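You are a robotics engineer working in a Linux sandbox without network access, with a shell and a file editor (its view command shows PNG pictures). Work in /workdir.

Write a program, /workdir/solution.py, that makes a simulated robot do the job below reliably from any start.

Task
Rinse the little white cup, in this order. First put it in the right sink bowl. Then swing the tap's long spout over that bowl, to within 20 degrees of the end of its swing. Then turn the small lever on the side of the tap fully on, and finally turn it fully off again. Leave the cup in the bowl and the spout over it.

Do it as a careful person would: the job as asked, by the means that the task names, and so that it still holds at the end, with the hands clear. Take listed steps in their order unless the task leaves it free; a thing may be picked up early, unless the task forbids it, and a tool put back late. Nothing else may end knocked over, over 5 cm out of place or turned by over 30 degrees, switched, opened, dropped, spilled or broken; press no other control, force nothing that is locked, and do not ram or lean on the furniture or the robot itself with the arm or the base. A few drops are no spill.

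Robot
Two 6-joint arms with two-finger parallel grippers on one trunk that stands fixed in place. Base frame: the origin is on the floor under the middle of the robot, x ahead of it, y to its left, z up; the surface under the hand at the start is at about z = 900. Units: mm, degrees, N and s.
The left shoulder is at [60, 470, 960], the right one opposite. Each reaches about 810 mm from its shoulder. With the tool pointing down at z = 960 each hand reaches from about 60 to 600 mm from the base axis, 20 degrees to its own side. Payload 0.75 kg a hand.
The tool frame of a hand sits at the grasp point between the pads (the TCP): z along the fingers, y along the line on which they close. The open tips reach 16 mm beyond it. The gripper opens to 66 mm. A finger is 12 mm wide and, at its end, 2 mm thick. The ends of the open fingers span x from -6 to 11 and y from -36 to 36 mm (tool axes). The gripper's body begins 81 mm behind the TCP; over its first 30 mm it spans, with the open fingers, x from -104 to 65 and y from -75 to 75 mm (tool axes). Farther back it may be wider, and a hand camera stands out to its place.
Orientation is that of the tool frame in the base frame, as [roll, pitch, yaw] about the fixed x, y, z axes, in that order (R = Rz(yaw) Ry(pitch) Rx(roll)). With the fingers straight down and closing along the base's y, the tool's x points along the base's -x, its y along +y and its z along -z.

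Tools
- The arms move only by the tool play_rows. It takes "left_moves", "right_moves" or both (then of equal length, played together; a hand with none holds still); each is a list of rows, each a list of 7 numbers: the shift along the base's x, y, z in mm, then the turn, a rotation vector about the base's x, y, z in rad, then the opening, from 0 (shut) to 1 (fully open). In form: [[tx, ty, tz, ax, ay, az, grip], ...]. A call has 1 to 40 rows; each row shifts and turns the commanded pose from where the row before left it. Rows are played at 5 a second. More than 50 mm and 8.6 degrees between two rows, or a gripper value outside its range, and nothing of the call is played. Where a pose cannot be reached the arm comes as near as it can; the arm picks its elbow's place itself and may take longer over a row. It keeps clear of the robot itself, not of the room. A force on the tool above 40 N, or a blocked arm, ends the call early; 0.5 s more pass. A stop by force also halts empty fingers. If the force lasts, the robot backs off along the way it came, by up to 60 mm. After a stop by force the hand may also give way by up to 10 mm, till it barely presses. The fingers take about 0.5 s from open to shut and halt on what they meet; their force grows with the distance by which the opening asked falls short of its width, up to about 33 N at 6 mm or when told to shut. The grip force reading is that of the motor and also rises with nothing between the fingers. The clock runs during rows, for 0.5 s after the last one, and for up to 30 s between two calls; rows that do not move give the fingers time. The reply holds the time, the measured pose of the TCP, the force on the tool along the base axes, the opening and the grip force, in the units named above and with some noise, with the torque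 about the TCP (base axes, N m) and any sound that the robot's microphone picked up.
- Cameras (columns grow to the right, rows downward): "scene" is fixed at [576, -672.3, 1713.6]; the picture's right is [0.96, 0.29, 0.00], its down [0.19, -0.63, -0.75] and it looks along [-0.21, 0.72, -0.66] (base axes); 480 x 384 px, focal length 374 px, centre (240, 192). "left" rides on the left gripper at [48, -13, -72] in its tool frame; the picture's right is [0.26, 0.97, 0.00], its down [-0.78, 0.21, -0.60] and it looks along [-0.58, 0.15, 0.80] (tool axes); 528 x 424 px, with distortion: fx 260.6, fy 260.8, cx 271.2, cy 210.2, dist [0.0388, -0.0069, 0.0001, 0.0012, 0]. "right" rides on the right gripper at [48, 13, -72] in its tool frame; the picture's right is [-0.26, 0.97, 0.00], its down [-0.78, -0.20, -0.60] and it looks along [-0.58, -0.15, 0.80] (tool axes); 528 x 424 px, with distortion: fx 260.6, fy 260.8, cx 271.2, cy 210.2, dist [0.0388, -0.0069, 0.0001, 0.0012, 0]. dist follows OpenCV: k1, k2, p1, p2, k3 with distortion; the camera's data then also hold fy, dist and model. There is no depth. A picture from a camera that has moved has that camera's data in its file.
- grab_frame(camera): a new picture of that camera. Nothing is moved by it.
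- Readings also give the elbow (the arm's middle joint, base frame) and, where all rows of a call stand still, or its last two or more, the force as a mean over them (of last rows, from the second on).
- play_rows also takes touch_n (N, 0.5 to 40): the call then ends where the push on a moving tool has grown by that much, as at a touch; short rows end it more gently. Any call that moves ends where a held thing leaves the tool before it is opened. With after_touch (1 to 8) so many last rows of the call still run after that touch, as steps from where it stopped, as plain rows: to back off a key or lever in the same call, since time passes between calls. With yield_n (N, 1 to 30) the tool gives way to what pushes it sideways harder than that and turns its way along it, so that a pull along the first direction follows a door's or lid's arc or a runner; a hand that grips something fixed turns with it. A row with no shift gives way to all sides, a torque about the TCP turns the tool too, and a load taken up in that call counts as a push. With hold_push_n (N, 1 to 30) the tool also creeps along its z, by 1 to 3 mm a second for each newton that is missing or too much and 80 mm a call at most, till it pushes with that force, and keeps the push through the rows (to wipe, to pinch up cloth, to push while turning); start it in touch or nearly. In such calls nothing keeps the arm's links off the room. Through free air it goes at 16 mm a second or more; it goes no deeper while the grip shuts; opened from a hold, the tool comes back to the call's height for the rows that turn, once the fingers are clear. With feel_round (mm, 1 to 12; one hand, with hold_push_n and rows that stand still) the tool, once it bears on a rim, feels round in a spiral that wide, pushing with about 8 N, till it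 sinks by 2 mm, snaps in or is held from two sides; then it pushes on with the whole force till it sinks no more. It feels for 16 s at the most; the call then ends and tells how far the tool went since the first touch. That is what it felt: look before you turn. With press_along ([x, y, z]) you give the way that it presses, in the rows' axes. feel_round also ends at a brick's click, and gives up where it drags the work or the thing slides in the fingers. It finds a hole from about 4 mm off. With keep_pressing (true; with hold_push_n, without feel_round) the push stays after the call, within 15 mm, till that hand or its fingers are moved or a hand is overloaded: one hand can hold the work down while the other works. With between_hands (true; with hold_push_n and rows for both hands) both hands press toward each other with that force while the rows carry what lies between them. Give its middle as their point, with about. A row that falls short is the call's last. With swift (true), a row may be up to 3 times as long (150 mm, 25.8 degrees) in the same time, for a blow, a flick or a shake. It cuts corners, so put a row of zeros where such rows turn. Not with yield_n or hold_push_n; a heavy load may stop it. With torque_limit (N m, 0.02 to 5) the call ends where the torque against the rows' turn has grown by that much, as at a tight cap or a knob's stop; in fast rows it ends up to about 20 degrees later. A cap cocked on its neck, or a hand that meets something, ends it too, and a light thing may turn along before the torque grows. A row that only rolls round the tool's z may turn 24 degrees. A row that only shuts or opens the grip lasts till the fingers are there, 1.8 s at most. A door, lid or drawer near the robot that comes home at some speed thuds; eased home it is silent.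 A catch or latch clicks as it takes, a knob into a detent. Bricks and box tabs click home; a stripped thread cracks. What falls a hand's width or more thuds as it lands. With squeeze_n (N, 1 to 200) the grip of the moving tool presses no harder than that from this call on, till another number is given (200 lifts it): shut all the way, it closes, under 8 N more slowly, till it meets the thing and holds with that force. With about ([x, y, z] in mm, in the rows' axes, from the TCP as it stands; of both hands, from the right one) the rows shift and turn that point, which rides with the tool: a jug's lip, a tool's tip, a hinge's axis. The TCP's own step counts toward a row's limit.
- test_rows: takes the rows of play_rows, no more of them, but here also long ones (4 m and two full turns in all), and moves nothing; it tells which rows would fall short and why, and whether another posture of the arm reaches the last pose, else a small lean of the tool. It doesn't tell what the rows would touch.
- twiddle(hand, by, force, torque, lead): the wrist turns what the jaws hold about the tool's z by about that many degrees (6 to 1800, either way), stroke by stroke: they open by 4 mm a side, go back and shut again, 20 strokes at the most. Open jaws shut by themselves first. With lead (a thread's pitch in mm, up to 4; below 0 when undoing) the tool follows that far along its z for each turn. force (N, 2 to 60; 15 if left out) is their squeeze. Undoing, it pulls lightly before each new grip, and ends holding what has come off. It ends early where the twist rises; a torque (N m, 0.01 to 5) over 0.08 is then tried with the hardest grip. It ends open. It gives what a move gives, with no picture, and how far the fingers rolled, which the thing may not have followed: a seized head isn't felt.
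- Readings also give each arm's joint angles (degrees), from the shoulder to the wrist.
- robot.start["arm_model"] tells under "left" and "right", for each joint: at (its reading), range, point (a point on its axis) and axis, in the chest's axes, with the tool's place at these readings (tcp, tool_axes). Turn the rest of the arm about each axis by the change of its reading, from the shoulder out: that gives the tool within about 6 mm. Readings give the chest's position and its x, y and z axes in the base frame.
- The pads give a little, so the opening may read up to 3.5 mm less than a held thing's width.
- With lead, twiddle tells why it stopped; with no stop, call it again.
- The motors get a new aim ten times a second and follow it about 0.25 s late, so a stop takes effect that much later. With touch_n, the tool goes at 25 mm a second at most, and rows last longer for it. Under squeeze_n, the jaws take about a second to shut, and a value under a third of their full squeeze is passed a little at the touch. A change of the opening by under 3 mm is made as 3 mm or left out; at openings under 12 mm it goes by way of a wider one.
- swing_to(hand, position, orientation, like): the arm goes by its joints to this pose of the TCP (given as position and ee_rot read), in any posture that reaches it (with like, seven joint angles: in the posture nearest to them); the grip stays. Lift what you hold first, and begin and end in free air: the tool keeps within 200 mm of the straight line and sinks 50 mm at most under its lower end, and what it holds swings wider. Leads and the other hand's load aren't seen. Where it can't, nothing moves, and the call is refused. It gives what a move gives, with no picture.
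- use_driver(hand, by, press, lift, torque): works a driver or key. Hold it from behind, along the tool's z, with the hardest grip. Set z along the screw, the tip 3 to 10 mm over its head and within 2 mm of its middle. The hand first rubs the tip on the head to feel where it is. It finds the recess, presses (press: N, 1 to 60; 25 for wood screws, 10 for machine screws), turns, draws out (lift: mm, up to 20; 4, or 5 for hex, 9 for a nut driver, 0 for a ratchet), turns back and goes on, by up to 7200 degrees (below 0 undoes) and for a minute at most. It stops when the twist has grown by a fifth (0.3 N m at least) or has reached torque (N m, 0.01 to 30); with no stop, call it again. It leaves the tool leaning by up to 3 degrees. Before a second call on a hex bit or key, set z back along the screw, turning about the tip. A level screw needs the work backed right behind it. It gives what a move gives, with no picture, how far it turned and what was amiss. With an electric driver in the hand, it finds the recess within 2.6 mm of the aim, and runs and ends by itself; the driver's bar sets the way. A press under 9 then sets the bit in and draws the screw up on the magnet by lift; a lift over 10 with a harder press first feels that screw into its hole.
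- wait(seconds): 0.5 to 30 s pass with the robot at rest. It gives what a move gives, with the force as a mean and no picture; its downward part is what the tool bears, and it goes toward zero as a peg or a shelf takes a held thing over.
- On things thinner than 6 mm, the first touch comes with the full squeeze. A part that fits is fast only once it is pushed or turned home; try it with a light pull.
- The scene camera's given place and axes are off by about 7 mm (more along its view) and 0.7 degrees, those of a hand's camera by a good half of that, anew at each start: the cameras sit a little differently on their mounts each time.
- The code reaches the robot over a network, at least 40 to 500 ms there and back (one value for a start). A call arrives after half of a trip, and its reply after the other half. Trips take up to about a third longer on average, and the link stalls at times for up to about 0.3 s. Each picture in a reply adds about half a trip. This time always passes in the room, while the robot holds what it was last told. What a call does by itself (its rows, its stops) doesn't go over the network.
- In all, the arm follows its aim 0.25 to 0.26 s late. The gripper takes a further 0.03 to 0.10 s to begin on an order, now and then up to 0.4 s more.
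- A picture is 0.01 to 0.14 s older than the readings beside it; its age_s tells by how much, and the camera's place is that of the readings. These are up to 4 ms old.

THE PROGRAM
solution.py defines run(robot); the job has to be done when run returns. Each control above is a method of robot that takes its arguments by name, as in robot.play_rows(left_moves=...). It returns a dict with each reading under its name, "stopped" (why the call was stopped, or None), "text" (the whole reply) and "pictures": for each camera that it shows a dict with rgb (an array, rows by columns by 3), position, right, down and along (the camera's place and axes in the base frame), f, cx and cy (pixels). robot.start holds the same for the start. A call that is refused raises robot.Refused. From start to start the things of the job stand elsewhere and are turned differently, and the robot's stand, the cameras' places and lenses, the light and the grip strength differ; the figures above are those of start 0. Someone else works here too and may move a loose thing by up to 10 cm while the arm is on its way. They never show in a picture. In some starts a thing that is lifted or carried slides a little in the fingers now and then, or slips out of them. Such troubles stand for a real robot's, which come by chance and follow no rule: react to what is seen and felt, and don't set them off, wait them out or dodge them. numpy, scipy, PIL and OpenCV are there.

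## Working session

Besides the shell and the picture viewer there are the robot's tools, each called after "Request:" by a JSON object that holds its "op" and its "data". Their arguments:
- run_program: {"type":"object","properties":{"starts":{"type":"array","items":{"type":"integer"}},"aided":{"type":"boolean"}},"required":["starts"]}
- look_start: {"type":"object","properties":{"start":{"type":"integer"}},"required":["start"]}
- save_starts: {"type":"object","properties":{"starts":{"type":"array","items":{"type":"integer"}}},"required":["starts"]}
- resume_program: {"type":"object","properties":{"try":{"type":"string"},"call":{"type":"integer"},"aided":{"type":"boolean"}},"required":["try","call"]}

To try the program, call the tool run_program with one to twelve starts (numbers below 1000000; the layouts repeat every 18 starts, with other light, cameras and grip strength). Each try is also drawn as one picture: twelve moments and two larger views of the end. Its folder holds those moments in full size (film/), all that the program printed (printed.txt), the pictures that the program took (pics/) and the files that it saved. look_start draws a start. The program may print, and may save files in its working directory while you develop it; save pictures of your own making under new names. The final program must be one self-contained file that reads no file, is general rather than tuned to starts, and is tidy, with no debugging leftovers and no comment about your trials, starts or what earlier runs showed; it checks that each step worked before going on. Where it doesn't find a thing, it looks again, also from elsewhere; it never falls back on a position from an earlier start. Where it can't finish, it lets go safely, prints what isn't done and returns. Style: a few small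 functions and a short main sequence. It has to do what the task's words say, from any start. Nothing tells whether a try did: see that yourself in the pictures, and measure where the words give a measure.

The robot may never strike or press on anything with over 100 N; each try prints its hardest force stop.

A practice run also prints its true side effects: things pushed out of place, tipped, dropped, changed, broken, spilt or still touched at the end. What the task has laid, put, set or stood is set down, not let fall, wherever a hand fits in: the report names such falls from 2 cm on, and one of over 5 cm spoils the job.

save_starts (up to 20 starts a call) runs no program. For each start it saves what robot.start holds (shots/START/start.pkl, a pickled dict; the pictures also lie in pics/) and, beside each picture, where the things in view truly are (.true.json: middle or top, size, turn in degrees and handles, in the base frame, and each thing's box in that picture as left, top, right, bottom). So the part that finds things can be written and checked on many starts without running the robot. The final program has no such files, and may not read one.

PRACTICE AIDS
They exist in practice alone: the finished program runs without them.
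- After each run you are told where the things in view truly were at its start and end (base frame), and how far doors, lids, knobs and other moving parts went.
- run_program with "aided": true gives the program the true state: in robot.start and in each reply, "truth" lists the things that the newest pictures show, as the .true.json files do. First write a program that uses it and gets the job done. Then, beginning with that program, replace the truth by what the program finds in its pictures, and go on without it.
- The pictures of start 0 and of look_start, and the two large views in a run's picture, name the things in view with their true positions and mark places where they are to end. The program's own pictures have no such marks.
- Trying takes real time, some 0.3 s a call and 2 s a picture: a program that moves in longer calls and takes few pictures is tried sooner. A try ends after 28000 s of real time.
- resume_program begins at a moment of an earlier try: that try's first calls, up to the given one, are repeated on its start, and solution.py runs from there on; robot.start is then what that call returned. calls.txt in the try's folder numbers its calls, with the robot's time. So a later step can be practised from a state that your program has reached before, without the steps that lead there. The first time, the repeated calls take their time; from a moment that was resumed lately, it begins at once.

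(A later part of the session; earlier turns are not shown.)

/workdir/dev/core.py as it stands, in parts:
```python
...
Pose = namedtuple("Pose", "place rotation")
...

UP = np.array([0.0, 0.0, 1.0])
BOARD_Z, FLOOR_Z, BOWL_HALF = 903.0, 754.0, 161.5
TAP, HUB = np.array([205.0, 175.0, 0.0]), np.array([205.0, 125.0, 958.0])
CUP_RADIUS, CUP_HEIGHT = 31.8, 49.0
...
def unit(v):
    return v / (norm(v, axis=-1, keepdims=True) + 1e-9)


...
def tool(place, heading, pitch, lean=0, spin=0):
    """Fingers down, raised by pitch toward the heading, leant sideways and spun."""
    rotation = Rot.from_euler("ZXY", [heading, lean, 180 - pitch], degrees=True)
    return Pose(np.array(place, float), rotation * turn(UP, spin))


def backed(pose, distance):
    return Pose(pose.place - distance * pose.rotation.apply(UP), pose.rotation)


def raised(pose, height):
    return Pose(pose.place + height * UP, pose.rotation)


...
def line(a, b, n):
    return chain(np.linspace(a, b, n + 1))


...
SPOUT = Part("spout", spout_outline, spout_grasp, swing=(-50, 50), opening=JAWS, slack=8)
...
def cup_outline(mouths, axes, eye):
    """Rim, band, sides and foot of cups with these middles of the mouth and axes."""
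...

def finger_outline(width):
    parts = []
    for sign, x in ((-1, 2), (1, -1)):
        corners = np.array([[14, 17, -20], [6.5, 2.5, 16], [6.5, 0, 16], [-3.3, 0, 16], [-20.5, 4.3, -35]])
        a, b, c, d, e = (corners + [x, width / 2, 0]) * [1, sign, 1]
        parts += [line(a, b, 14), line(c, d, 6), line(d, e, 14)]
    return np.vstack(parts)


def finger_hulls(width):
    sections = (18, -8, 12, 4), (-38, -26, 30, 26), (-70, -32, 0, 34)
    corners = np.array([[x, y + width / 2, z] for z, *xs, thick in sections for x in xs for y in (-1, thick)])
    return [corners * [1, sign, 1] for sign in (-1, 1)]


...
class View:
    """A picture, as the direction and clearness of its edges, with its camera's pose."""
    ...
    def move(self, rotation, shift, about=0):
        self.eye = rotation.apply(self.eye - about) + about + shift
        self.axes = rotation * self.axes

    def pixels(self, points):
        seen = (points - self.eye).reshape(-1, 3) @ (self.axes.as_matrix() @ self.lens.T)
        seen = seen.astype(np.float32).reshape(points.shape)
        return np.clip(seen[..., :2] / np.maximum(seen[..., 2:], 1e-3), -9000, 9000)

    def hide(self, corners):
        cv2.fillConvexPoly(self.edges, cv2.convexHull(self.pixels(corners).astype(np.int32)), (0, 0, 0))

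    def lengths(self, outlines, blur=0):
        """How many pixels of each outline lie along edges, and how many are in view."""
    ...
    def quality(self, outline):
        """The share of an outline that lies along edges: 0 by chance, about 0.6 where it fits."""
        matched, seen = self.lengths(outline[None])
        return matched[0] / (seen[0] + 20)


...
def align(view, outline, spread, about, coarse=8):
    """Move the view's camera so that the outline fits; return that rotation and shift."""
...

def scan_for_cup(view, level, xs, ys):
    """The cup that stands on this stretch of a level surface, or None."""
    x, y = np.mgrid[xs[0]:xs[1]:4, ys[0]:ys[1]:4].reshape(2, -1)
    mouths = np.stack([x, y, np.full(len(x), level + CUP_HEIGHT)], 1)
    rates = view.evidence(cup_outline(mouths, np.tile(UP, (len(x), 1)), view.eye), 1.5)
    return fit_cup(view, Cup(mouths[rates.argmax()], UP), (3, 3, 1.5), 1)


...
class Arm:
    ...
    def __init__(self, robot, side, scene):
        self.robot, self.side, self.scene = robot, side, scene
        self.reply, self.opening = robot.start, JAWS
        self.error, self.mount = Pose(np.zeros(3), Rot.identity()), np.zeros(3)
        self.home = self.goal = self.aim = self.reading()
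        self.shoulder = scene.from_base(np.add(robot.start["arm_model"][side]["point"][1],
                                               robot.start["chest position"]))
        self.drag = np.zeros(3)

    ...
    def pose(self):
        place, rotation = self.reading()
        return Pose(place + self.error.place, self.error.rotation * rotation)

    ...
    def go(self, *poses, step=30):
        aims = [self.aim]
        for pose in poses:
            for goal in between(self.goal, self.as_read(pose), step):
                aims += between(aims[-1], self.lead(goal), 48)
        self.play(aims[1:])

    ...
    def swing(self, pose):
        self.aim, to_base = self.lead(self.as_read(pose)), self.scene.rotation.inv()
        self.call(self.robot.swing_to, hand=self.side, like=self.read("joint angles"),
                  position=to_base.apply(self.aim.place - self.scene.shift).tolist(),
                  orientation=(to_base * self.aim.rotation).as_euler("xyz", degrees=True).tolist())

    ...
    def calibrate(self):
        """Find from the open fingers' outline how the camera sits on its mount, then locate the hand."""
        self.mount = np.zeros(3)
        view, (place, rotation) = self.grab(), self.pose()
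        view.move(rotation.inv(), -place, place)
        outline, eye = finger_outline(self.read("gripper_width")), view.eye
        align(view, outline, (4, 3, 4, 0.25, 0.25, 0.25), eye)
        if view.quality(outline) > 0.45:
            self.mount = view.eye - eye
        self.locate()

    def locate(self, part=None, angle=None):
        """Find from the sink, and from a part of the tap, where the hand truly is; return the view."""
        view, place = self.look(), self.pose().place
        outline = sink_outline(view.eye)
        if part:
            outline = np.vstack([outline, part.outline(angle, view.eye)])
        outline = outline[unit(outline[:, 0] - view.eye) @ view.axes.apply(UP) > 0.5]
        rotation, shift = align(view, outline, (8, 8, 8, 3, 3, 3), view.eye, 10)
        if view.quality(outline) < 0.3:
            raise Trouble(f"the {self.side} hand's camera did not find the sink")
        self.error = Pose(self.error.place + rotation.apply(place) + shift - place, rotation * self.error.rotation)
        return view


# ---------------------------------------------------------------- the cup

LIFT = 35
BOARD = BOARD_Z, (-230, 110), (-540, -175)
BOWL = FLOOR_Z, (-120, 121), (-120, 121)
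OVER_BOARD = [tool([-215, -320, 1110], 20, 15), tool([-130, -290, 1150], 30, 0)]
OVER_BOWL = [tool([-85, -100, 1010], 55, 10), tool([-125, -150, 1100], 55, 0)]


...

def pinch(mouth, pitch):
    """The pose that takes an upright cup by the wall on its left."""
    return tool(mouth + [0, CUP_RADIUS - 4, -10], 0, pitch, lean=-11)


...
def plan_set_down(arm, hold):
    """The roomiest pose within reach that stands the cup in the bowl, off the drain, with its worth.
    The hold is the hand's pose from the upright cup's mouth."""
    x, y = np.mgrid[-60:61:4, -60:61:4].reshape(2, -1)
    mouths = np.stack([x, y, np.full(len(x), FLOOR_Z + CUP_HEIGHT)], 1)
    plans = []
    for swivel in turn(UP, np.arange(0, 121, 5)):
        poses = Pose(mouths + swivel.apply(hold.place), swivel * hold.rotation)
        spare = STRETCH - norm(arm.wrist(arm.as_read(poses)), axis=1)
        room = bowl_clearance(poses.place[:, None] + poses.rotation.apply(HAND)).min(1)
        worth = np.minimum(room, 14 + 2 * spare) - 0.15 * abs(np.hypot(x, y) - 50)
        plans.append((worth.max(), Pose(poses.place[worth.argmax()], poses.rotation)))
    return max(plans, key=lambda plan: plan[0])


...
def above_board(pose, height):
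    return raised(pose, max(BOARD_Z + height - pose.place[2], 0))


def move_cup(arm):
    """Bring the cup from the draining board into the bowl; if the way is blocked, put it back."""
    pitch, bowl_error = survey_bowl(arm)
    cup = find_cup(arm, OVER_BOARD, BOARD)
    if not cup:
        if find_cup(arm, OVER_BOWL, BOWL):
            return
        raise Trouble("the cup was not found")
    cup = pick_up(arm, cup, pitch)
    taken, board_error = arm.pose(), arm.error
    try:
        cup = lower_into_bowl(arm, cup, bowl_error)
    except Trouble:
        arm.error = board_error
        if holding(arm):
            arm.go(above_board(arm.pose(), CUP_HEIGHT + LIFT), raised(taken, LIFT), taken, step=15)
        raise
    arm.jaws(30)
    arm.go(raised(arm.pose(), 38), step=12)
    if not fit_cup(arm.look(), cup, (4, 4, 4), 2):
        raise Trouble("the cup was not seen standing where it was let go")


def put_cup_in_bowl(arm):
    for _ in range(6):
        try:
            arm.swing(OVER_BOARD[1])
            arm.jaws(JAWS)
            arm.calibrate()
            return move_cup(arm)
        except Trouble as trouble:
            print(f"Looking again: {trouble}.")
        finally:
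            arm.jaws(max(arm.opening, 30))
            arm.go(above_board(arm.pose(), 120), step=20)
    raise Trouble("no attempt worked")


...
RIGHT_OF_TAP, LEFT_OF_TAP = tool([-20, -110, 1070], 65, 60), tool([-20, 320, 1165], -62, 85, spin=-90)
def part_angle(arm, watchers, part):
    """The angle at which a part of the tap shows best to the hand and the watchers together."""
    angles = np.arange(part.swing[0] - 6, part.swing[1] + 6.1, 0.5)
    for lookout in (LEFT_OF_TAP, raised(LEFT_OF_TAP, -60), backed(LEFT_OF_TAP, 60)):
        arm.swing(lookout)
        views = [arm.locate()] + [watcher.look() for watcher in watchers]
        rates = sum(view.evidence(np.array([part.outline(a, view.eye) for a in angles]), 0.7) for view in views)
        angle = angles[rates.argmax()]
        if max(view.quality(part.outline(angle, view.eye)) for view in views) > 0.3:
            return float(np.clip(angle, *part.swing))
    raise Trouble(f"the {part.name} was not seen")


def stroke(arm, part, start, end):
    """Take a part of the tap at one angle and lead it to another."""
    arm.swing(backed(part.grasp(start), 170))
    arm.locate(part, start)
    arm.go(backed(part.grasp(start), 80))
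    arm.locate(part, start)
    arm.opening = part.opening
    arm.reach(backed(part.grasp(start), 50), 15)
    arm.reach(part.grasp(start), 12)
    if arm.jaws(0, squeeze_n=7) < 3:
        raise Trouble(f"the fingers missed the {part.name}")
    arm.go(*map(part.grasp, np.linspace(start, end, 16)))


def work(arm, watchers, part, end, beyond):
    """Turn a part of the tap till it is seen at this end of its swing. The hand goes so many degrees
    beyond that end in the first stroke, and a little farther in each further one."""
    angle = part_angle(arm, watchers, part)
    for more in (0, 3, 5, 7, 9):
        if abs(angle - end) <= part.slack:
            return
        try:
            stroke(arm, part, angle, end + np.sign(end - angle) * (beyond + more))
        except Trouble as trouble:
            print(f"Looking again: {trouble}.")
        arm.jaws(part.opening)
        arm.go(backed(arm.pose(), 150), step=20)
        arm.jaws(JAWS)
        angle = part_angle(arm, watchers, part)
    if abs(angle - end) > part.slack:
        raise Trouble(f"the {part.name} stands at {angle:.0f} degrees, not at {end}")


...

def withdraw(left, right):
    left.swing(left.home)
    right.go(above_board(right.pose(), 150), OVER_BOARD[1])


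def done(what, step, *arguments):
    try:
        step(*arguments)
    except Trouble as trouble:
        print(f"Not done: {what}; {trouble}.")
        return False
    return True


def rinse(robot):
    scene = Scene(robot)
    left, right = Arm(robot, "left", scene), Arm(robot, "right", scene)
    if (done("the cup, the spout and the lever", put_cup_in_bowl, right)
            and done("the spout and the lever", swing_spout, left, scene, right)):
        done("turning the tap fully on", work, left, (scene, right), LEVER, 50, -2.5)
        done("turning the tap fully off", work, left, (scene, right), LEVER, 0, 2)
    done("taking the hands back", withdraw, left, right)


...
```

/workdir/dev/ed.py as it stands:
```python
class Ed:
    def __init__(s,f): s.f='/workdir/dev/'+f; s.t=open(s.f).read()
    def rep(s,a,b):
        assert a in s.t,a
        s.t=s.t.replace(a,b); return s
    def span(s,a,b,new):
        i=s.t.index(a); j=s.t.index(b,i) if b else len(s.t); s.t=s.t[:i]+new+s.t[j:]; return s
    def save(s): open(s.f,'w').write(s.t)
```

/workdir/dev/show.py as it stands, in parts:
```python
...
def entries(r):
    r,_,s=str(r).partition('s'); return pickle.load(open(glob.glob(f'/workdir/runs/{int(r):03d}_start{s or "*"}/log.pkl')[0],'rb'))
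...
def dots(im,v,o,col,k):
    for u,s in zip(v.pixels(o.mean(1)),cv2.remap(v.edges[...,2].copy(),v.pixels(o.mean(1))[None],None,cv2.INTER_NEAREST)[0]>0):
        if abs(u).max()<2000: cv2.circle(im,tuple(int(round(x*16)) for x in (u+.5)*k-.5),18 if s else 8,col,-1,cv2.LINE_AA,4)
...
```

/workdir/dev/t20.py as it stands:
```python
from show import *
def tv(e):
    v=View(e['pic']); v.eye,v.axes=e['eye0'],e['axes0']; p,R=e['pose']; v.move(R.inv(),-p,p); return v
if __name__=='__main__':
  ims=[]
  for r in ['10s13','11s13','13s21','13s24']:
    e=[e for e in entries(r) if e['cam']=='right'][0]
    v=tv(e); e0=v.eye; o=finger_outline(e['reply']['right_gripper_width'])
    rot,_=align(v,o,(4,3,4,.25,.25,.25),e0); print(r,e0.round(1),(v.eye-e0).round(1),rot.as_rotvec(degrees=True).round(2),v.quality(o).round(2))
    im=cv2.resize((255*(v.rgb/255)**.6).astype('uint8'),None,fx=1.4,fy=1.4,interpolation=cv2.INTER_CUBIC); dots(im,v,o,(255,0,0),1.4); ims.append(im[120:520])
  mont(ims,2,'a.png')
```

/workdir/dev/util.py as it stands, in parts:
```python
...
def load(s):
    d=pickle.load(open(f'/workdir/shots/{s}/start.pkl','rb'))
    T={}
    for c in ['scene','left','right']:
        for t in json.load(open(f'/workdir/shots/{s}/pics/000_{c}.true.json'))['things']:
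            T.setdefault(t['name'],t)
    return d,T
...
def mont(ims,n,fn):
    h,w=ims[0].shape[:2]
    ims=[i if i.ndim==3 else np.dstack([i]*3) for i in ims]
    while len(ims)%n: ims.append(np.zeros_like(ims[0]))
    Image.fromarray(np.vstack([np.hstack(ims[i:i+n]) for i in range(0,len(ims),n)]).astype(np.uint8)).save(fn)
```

View /workdir/dev/a.png

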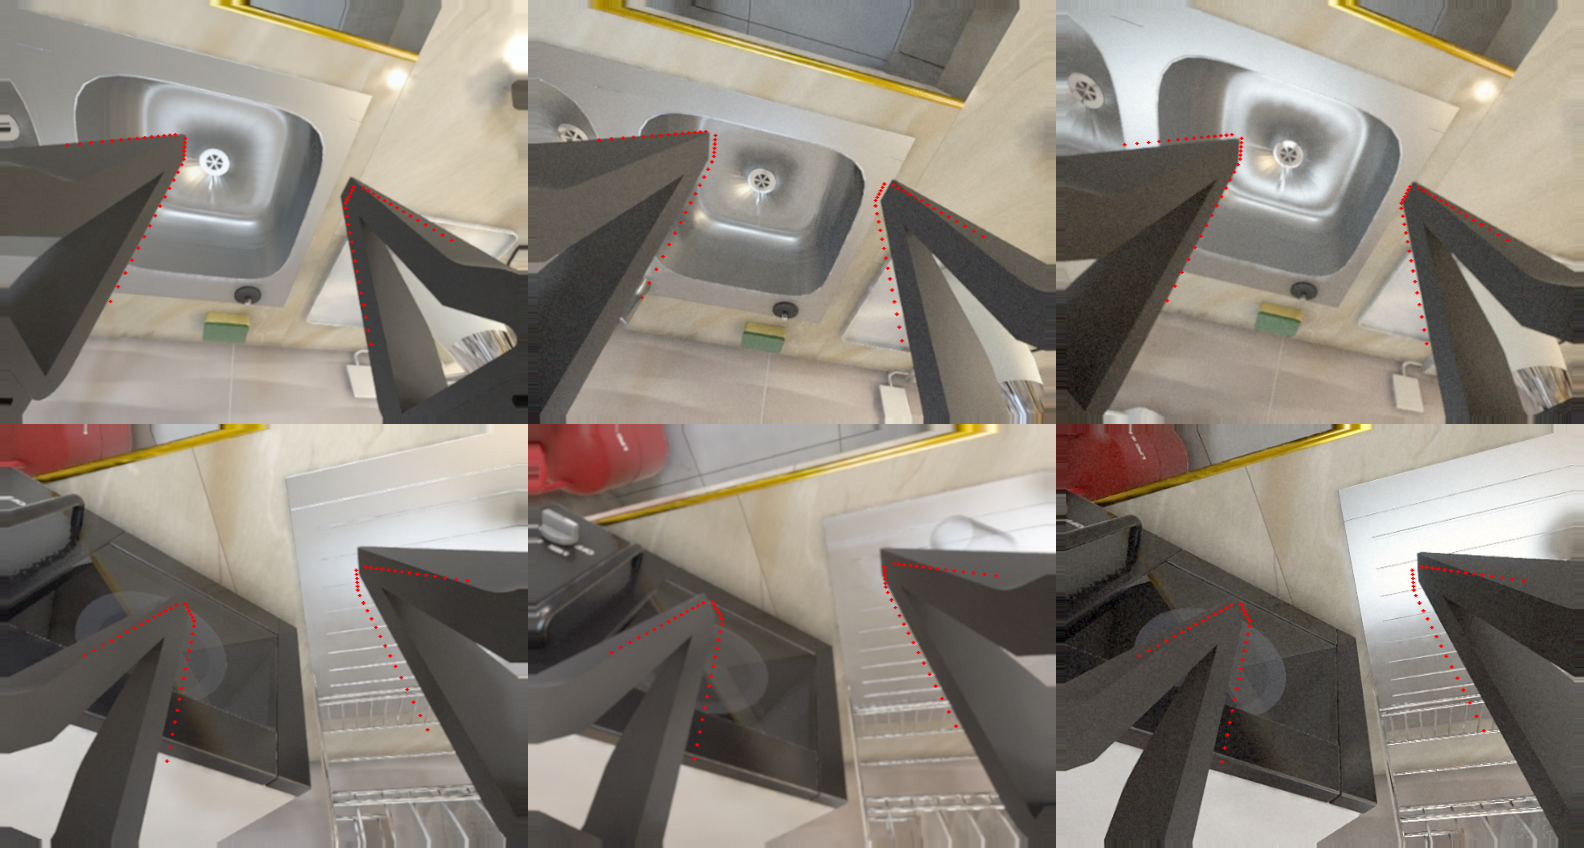

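```bash
cd /workdir/dev; cat > t22.py <<'E'
from t20 import *
import copy
from scipy.optimize import least_squares
np.set_printoptions(suppress=True,precision=1,linewidth=200)
V=[]
for s in range(20):
    d,T=load(s); c='left'
    v=View(d['pictures'][c]); p=np.array(d[c+'_position']); v.move(Rot.from_euler('xyz',d[c+'_ee_rot'],degrees=True).inv(),-p,p); v.name=f'L{s}'; V.append(v)
seen=set()
for d in sorted(glob.glob('/workdir/runs/0*')):
    r=d.split('/')[-1]; s=r.split('start')[1]
    if int(r[:3])<6 or s in seen: continue
    seen.add(s); v=tv([e for e in entries(f"{int(r[:3])}s{s}") if e['cam']=='right'][0]); v.name='R'+s; V.append(v)
for v in V: v.e0,v.a0=v.eye,v.axes
v=[v for v in V if v.name=='R13'][0]
def tri(uL,uR):
    f=lambda X:np.r_[v.pixels(X*[1,-1,1]).astype(float)-uL,v.pixels(X).astype(float)-uR]
    r=least_squares(f,np.array([1,33,1.]),diff_step=1e-2); print(r.x,r.fun); return r.x-[0,33,0]
c=tri((182,188),(363,144)); d_=tri((193,209),(364,169)); f=tri((169,232),(389,188))
def outl(C,w=66):
    parts=[]
    for sign in(-1,1):
        a,b,c,d,e,f,g=(C+[0,w/2,0])*[1,sign,1]
        parts+=[line(a,b,14),line(c,d,6),line(d,e,14),line(f,g,10)]
    return np.vstack(parts)
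def triline(A,pL,pR,z):
    def dist(X,A,p):
        a,b=v.pixels(A).astype(float),v.pixels(X).astype(float); t=unit(b-a); q=p-a; return t[0]*q[1]-t[1]*q[0]
    A=A+[0,33,0]
    r=least_squares(lambda x:[dist(np.r_[x,z]*[1,-1,1],A*[1,-1,1],np.array(pL)),dist(np.r_[x,z],A,np.array(pR))],[1.,33.],diff_step=1e-2); print(r.x,r.fun); return np.r_[r.x,z]-[0,33,0]
b=c+[0,2,0]
C=np.array([triline(b,(50,263),(512,161),-20),b,c,d_,triline(d_,(164,371),(470,371),-35),f,triline(f,(147,371),(499,371),-35)])
print(C)
def fitall(C):
    M=[]
    for v in V:
        v.eye,v.axes=v.e0,v.a0; o=outl(C); rot,_=align(v,o,(3,3,3,.35,.35,.35),v.eye); M.append([*(v.eye-v.e0),*rot.as_rotvec(degrees=True),100*v.quality(o)])
    return np.array(M)
for it in range(3):
    M=fitall(C); print(M[:20].mean(0),M[:20].std(0),'\n',M[20:].mean(0),M[20:].std(0))
    for grp,m in((V[:20],np.median(M[:20],0)),(V[20:],np.median(M[20:],0))):
        for v in grp: v.move(Rot.from_rotvec(-m[3:6],degrees=True),-m[:3],v.eye)
    rng=np.random.default_rng(it)
    for blur in(3,1.5,0):
        W=[copy.copy(v) for v in V]
        for w in W:
            if blur: w.edges=cv2.GaussianBlur(w.edges,(0,0),blur)
        for k in range(40):
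            D=rng.normal(size=(80,7,3))*(.15+blur*.15)*(rng.random((80,7,1))<.3); D[:,[0,4,6],2]=0; D[0]=0
            O=np.array([outl(C+x) for x in D]); sc=0
            for w in W: m,s=w.lengths(O); sc=sc+m/s
            C=C+D[sc.argmax()]
    print(C.round(1).tolist(),sc.max()/len(V))
M=fitall(C); print(M[:20].mean(0),M[:20].std(0),'\n',M[20:].mean(0),M[20:].std(0)); print(M[:,6].round(), abs(M[:,:3]).max(0))
pickle.dump((C,V),open('F2.pkl','wb'))
ims=[]
for i in list(np.argsort(M[:,6])[:3])+list(np.argsort(-norm(M[:,:3],axis=1))[:3]):
    v=V[i]; im=(255*(v.rgb/255)**.6).astype('uint8'); dots(im,v,outl(C),(255,0,0),1); ims.append(im); print(v.name,M[i])
mont(ims,3,'a.png')
E
time python t22.py
```

```text
[ 6.1 33.6 11.4] [-0.1 -0.3  0.1  0.3]
[-3.2 33.2 10.5] [-0.2 -0.8  0.2  0.7]
[ 0.4 35.3 -7.7] [ 0.3  1.4 -0.3 -1.2]
[12.9 48.5] [-0. -0.]
[-22.1  38.4] [-0. -0.]
[-20.1  43. ] [-0.  0.]
[[ 12.9  15.5 -20. ]
 [  6.1   2.6  11.4]
 [  6.1   0.6  11.4]
 [ -3.2   0.2  10.5]
 [-22.1   5.4 -35. ]
 [  0.4   2.3  -7.7]
 [-20.1  10.  -35. ]]
[-1.1  0.1 -6.  -0.4  0.1 -0.3 65.8] [3.5 2.3 3.6 0.1 0.2 0.3 3.4] 
 [-4.   1.  -2.4  0.3  0.1  0.1 65.4] [2.9 1.4 3.6 0.1 0.1 0.3 2.3]
[[13.0, 22.0, -20.0], [7.1, 3.9, 14.3], [7.9, -0.2, 12.6], [1.7, -0.9, 10.0], [-14.5, 3.5, -35.0], [5.4, 0.6, -10.7], [-17.6, 8.4, -35.0]] 0.4605197339696826
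[ 1.3  1.1 -5.6 -0.1 -0.   0.1 65.3] [4.  2.7 4.3 0.2 0.1 0.5 3.6] 
 [-1.2  0.2 -3.   0.1 -0.1 -0.3 63. ] [2.6 1.8 3.4 0.2 0.1 0.5 2.5]
[[12.4, 24.2, -20.0], [6.0, 4.8, 16.9], [7.9, -0.4, 11.4], [2.3, -1.0, 9.0], [-13.4, 3.2, -35.0], [4.8, 0.9, -11.4], [-3.5, 3.1, -35.0]] 0.5077408504936728
[ 1.5  1.1 -5.8 -0.1 -0.1  0.2 71.7] [3.8 2.3 3.6 0.2 0.1 0.6 4.6] 
 [-1.2  0.2 -2.7  0.1 -0.2 -0.3 71.6] [2.4 2.1 3.6 0.2 0.1 0.6 2.6]
[[17.9, 13.8, -20.0], [8.3, 5.8, 16.4], [7.1, -0.9, 8.6], [3.0, -1.0, 7.7], [-12.4, 3.2, -35.0], [5.6, 0.9, -11.9], [-2.6, 3.1, -35.0]] 0.4728676504859209
[ 3.3  1.3 -5.1  0.   0.1 -0.  75.7] [3.1 2.2 2.8 0.2 0.2 0.5 5.2] 
 [ 0.5 -0.1 -1.3 -0.1 -0.  -0.1 76.1] [1.9 2.1 2.9 0.1 0.2 0.5 4.9]
[79. 75. 76. 81. 77. 77. 77. 76. 76. 77. 77. 77. 80. 74. 79. 78. 59. 78. 78. 63. 77. 78. 76. 82. 81. 77. 79. 77. 64. 79. 78. 77. 79. 68. 76. 77. 73. 66. 79. 79. 77. 80. 80. 66.] [9.4 6.8 9.8]
L16 [ 3.9  2.7 -5.4 -0.  -0.1 -1.3 59.1]
L19 [ 4.6 -3.9 -3.1  0.2  0.1 -1.4 63. ]
R9 [ 2.8  3.8  2.9 -0.2  0.4  1.4 64.1]
L10 [ 9.4 -0.3 -6.8  0.   0.4  0.  76.5]
L18 [ 6.3  3.9 -8.5  0.3  0.1  0.3 78.3]
L0 [ 4.6  1.7 -9.8  0.2  0.1 -0.1 79.1]
real	1m5.256s
user	1m51.591s
sys	0m2.906s
```

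View /workdir/dev/a.png

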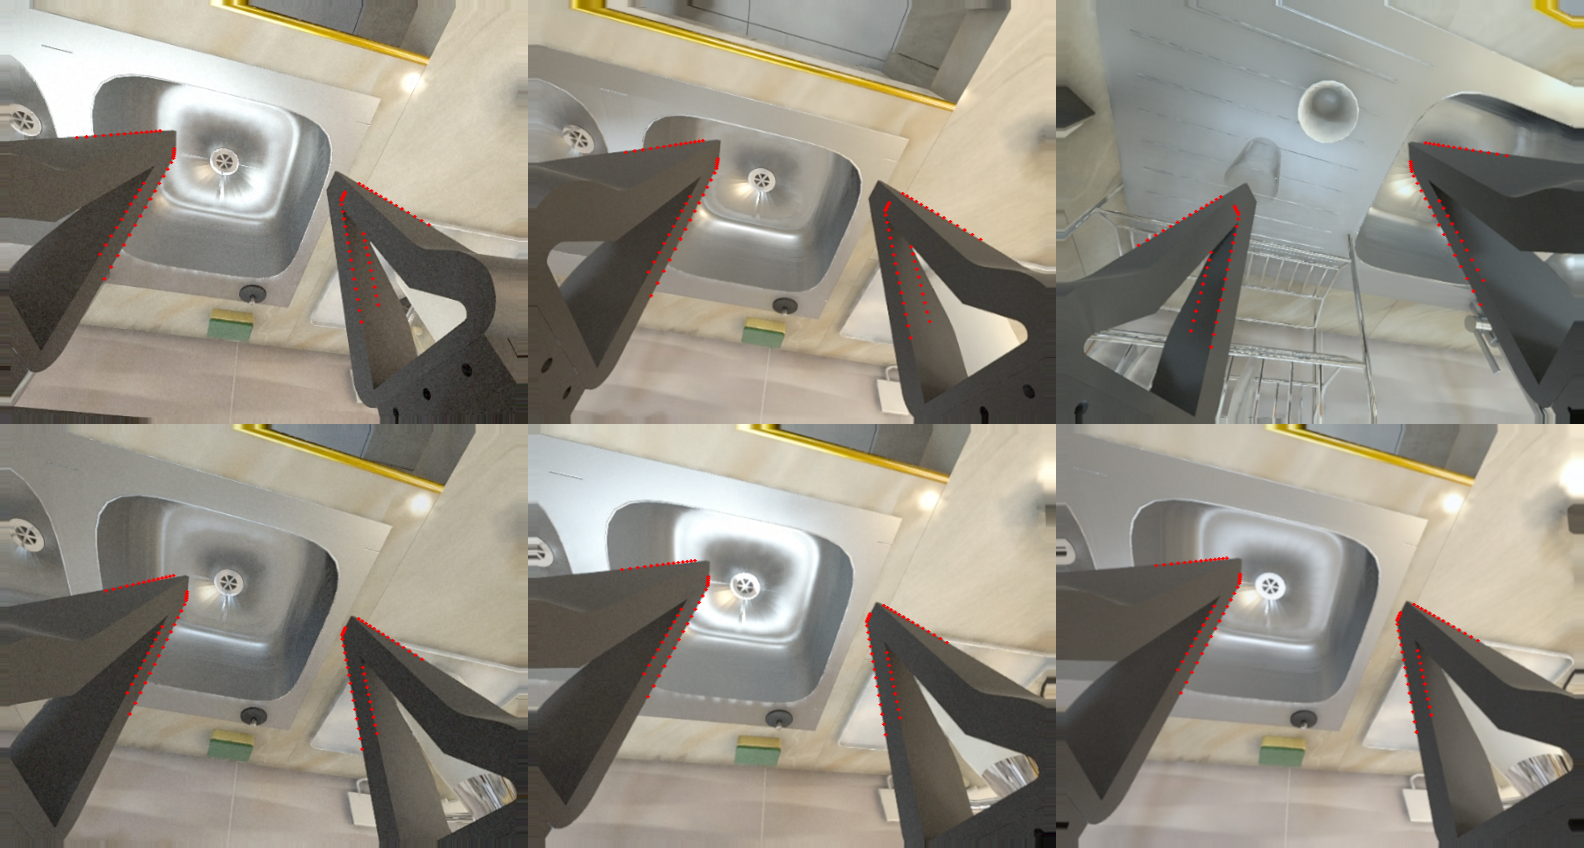

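```bash
cd /workdir/dev; cat > t23.py <<'E'
from t20 import *
from scipy.optimize import least_squares
from scipy.ndimage import map_coordinates
from scipy.sparse import lil_matrix
np.set_printoptions(suppress=True,precision=1,linewidth=200)
C,V=pickle.load(open('F2.pkl','rb'))
LN=[(0,1),(2,3),(3,4),(5,6)]
def outl(C,w=66):
    return np.vstack([line(*((C[[i,j]]+[0,w/2,0])*[1,s,1]),n) for s in(-1,1) for (i,j),n in zip(LN,(14,6,14,10))])
G=[v for v in V if v.quality(outl(C))>.72]; print(len(G))
obs=[]
for v in G:
    g=cv2.GaussianBlur(v.rgb.mean(2),(0,0),.8); o=[]
    for s in(-1,1):
        for k,(i,j) in enumerate(LN):
            a,b=v.pixels((C[[i,j]]+[0,33,0])*[1,s,1]).astype(float)
            lo,hi={0:(0,1),1:(-1.1,.6),2:(.05,1.1),3:(.1,1.3)}[k]
            P=a+np.linspace(lo,hi,14 if k!=1 else 8)[:,None]*(b-a); n=unit(b-a)[::-1]*[1,-1]
            t=np.arange(-3.5,3.6,.1); Q=P[:,None]+t[:,None]*n
            pr=abs(np.gradient(map_coordinates(g,[Q[...,1],Q[...,0]],order=3),axis=1))
            m=pr.argmax(1); ok=(m>0)&(m<len(t)-1)
            o+=[(*p,i,j,s) for p in (P+t[m][:,None]*n)[ok]]
    obs.append(np.array(o))
def model(x):
    zt=x[12]
    return np.array([[x[0],x[1],-20],[x[2],x[3],zt],[x[2],x[13],zt],[x[4],x[5],zt],[x[6],x[7],-35],[x[8],x[9],-8],[x[10],x[11],-35]])
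def res(x):
    C=model(x); R=[]
    for n,(v,o) in enumerate(zip(G,obs)):
        m=x[14+6*n:20+6*n]; eye=v.e0+m[:3]; M=(Rot.from_rotvec(m[3:],degrees=True)*v.a0).as_matrix()@v.lens.T
        S=np.stack([1+0*o[:,4],o[:,4],1+0*o[:,4]],1)
        a,b=[((C[o[:,k].astype(int)]+[0,33,0])*S-eye)@M for k in(2,3)]; a=a[:,:2]/a[:,2:]; b=b[:,:2]/b[:,2:]
        t=unit(b-a); q=o[:,:2]-a; r=t[:,0]*q[:,1]-t[:,1]*q[:,0]
        R+=[r/(1+(r/.7)**2)**.25,m/[3,3,3,.3,.3,.3]]
    return np.concatenate(R+[[x[5]*FIX,x[13]*FIX,(x[12]-16)*FIX]])
for FIX in(0,30):
    x0=np.r_[14,17,6.5,2.5,-3,0,-18,4,2,1,-8,4,16,0,np.zeros(6*len(G))]
    r=least_squares(res,x0,max_nfev=25); M=r.x[14:].reshape(-1,6); L=np.array([v.name[0]=='L' for v in G])
    print(FIX,r.cost,len(r.fun),model(r.x).round(1).tolist()); print(M[L].mean(0),M[L].std(0),'\n',M[~L].mean(0),M[~L].std(0))
    print('cam axes',np.array([v.a0.inv().apply(m[:3]) for v,m in zip(G,M)]).std(0))
pickle.dump((model(r.x),V),open('F3.pkl','wb'))
E
time python t23.py
```

```text
38
0 157.35344316520178 4013 [[19.1, 8.2, -20.0], [14.2, -1.8, 4.0], [14.2, -3.9, 4.0], [5.7, -3.9, 4.0], [-8.2, -0.2, -35.0], [9.9, -2.5, -8.0], [0.4, -0.0, -35.0]]
[ 1.5  2.2 -1.9 -0.   0.1 -0.1] [3.  1.8 2.7 0.2 0.1 0.2] 
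 [-1.3 -1.3  1.7 -0.  -0.1  0. ] [1.8 1.  2.5 0.2 0.1 0.2]
cam axes [2.3 2.2 3.5]
30 168.82433689102518 4013 [[17.0, 17.4, -20.0], [9.7, 2.4, 16.0], [9.7, 0.0, 16.0], [-0.1, -0.0, 16.0], [-18.0, 4.8, -35.0], [1.2, 2.5, -8.0], [-8.3, 5.0, -35.0]]
[ 1.7  0.8 -0.4 -0.   0.1 -0.1] [3.4 2.  3.1 0.2 0.1 0.2] 
 [-1.5  0.1  3.5 -0.  -0.1 -0. ] [2.  1.1 2.9 0.2 0.1 0.2]
cam axes [1.7 2.5 4. ]
real	0m23.826s
user	0m30.591s
sys	0m0.578s
```

```bash
cd /workdir/dev; cat > e5.py <<'E'
from ed import Ed
e=Ed('core.py')
e.span('def finger_outline','def finger_hulls','''def finger_outline(width):
    """Each finger's two long edges, its tip and the edge of its cut-out, in the tool's frame."""
    edges = np.array([[[17, 17.4, -20], [9.7, 2.4, 16]], [[0, 0, 16], [-18, 4.8, -35]],
                      [[9.7, 0, 16], [0, 0, 16]], [[1.2, 2.5, -8], [-8.3, 5, -35]]]) + [0, width / 2, 0]
    return np.vstack([line(*edge, 14) for sign in (-1, 1) for edge in edges * [1, sign, 1]])


''')
e.rep('(4, 3, 4, 0.25, 0.25, 0.25)','(4, 3, 4, 0.2, 0.2, 0.2)')
e.save()
E
python e5.py; cat > t24.py <<'E'
from t20 import *
np.set_printoptions(suppress=True,precision=1,linewidth=200)
C,V=pickle.load(open('F3.pkl','rb')); M=[]; o=finger_outline(66)
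for v in V:
    v.eye,v.axes=v.e0,v.a0; rot,_=align(v,o,(4,3,4,.2,.2,.2),v.eye); M.append([*(v.eye-v.e0),*rot.as_rotvec(degrees=True),100*v.quality(o)])
M=np.array(M); print(M[:20].mean(0),M[:20].std(0),'\n',M[20:].mean(0),M[20:].std(0)); print(M[:,6].round(), abs(M[:,:6]).max(0))
ims=[]
for i in list(np.argsort(M[:,6])[:4])+list(np.argsort(-norm(M[:,:3],axis=1))[:2])+list(np.argsort(-abs(M[:,5]))[:2]):
    v=V[i]; im=(255*(v.rgb/255)**.6).astype('uint8'); dots(im,v,o,(255,0,0),1); ims.append(im[100:360,70:460]); print(v.name,M[i])
mont(ims,4,'a.png')
E
python t24.py
```

```text
[ 2.2  1.  -1.2  0.   0.  -0.1 78.8] [3.7 2.3 4.5 0.1 0.1 0.1 1.7] 
 [-0.4  0.4  2.2 -0.  -0.   0.  77.8] [3.2 1.2 4.4 0.1 0.1 0.2 2.4]
[80. 77. 77. 81. 79. 78. 79. 78. 79. 82. 79. 77. 79. 74. 79. 81. 77. 78. 79. 81. 74. 79. 76. 82. 81. 77. 79. 78. 78. 78. 76. 78. 80. 81. 74. 75. 72. 79. 78. 79. 78. 77. 80. 78.] [ 8.3  6.5 12.3  0.3  0.2  0.4]
R4 [ 0.9  0.6  3.6  0.1 -0.1 -0.  71.9]
R17 [-0.2  1.6  8.   0.  -0.  -0.3 73.5]
R2 [-3.2 -0.6  6.2  0.   0.  -0.2 74.3]
L13 [-3.4 -1.2  7.8 -0.1  0.1 -0.2 74.3]
L16 [  6.6   6.3 -12.3   0.1  -0.   -0.1  77.2]
L19 [  8.3  -1.1 -10.9   0.2  -0.1  -0.3  80.5]
R10 [-0.4 -1.  -0.2 -0.2  0.2  0.4 77.9]
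R25 [ 2.3  0.3 -4.4 -0.3  0.   0.4 77.7]
```

View /workdir/dev/a.png

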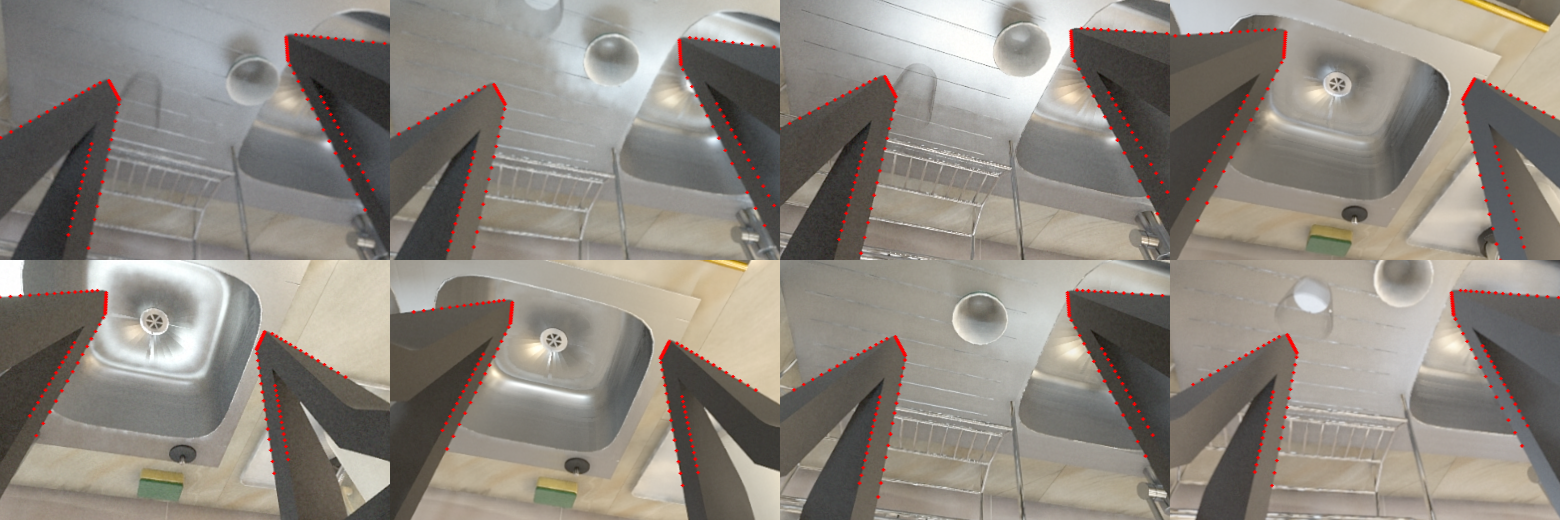

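```bash
cd /workdir/dev; cat > e6.py <<'E'
from ed import Ed
e=Ed('core.py')
e.rep('view.quality(outline) > 0.45','view.quality(outline) > 0.55')
e.rep('''        self.mount = np.zeros(3)
        view, (place''','''        self.error, self.mount = NO_ERROR, np.zeros(3)
        view, (place''')
e.rep('self.error, self.mount = Pose(np.zeros(3), Rot.identity()), np.zeros(3)','self.error, self.mount = NO_ERROR, np.zeros(3)')
e.rep('''UP = np.array([0.0, 0.0, 1.0])
''','''UP = np.array([0.0, 0.0, 1.0])
NO_ERROR = Pose(np.zeros(3), Rot.identity())
''')
e.span('def scan_for_cup','    rates = view','''def standing_on(level, xs, ys):
    """The mouths of cups that stand all over this stretch of a level surface."""
    x, y = np.mgrid[xs[0]:xs[1] + 1:4, ys[0]:ys[1] + 1:4].reshape(2, -1)
    return np.stack([x, y, np.full(len(x), level + CUP_HEIGHT)], 1)


def scan_for_cup(view, mouths):
    """The cup that stands at one of these places, or None."""
''')
e.span('''    x, y = np.mgrid[-60''','    plans = []','''    mouths = standing_on(FLOOR_Z, (-60, 60), (-60, 60))
''')
e.rep('abs(np.hypot(x, y) - 50)','abs(norm(mouths[:, :2], axis=1) - 50)')
e.rep('''rotation * self.error.rotation)
        return view
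''','''rotation * self.error.rotation)
        return view

    def views_from(self, lookouts):
        """The view from one lookout after another, leaving out those that are of no use."""
        for lookout in lookouts:
            try:
                self.swing(lookout)
                yield self.locate()
            except Trouble as trouble:
                print(f"Looking from elsewhere: {trouble}.")
''')
e.span('BOARD = BOARD_Z, (-230','def pinch','''ON_BOARD = standing_on(BOARD_Z, (-240, 110), (-540, -110))
IN_BOWL = standing_on(FLOOR_Z, (-120, 120), (-120, 120))
OVER_BOARD = [tool([-215, -320, 1110], 20, 15), tool([-130, -290, 1150], 30, 0), tool([-200, -240, 1130], 50, 0)]
OVER_BOWL = [tool([-85, -100, 1010], 55, 10), tool([-125, -150, 1100], 55, 0)]


def find_cup(arm, lookouts, mouths):
    for view in arm.views_from(lookouts):
        cup = scan_for_cup(view, mouths)
        if cup:
            return cup
    return None


''')
e.rep('OVER_BOARD, BOARD)','OVER_BOARD, ON_BOARD)').rep('OVER_BOWL, BOWL)','OVER_BOWL, IN_BOWL)')
e.rep('''    for _ in range(6):
        try:
            arm.swing(OVER_BOARD[1])''','''    for first_look in (OVER_BOWL[1], OVER_BOARD[0]) * 3:
        try:
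            arm.swing(first_look)''')
e.rep('''    for lookout in (LEFT_OF_TAP, raised(LEFT_OF_TAP, -60), backed(LEFT_OF_TAP, 60)):
        arm.swing(lookout)
        views = [arm.locate()] + [''','''    for near in arm.views_from([LEFT_OF_TAP, raised(LEFT_OF_TAP, -60), backed(LEFT_OF_TAP, 60)]):
        views = [near] + [''')
e.rep('squeeze_n=7','squeeze_n=8')
e.rep('for more in (0, 3, 5, 7, 9):','for extra in (beyond, 3, 5, 7, 9):').rep('* (beyond + more))','* extra)')
e.rep('''    arm.calibrate()
    work(arm, (scene, helper), SPOUT, 50, -1)''','''    arm.calibrate()
    work(arm, (scene, helper), SPOUT, 50, 0)''')
e.rep('LEVER, 0, 2)','LEVER, 0, 5)')
e.span('def withdraw','def done','''def go_home(arm):
    arm.go(above_board(arm.pose(), 200))
    arm.swing(arm.home)


''')
e.rep('''    done("taking the hands back", withdraw, left, right)
''','''        done("leaving the spout over the bowl", work, left, (scene, right), SPOUT, 50, 0)
    for arm in (left, right):
        done(f"taking the {arm.side} hand back", go_home, arm)
''')
e.save()
E
python e6.py; cat > t25.py <<'E'
from t20 import *
e=[e for e in entries('11s13') if e['cam']=='right'][0]
x,y=np.mgrid[-220:81:30,-490:-109:30]; M=np.stack([x.ravel(),y.ravel(),0*x.ravel()+952],1); best=[]
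for p,R in OVER_BOARD:
    v=tv(e); v.move(R,p)
    for h in finger_hulls(66): v.hide(p+R.apply(h))
    O=cup_outline(M,np.tile(UP,(len(M),1)),v.eye); E=v.pixels(O); best.append(v.lengths(O)[1]/np.minimum(norm(E[...,0,:]-E[...,1,:],axis=-1),10).sum(1))
B=(np.array(best)*9.9).astype(int).reshape(-1,*x.shape)
print(y[0])
for i in range(len(x)): print(f'{x[i,0]:5}',*[''.join(map(str,b[i])) for b in B],''.join(map(str,B.max(0)[i])))
E
python t25.py
```

```text
[-490 -460 -430 -400 -370 -340 -310 -280 -250 -220 -190 -160 -130]
 -220 1234555566665 0000000123455 0000025799976 1234555799976
 -190 5799999999988 0000234566799 0000357999986 5799999999999
 -160 8999999998765 1234567999987 0014699999998 8999999999998
 -130 9999999997510 4678999999764 0137999999999 9999999999999
 -100 9988999997300 9999999998720 0369999999999 9999999999999
  -70 8767899998510 9999999999740 0269998778999 9999999999999
  -40 6534799999730 9999999999963 0269996447999 9999999999999
  -10 2003699999952 9997789999985 0169974004899 9999999999999
   20 0003699999984 9864579999998 0158851003699 9868899999999
   50 0003799999996 7530058999999 0157630001599 7557799999999
   80 0003799999999 4200048999999 0055400000379 4255799999999
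```

```bash
cd /workdir/dev; cat > e7.py <<'E'
from ed import Ed
e=Ed('core.py')
e.span('def go_home','def done','').rep('go_home, arm)','arm.swing, arm.home)')
e.save()
E
python e7.py; python -c "import core"; cat core.py wrap.py > ../solution.py; sed -i 's/l\[:170\]/l[:150]/' q
```

```text
(no output)
```

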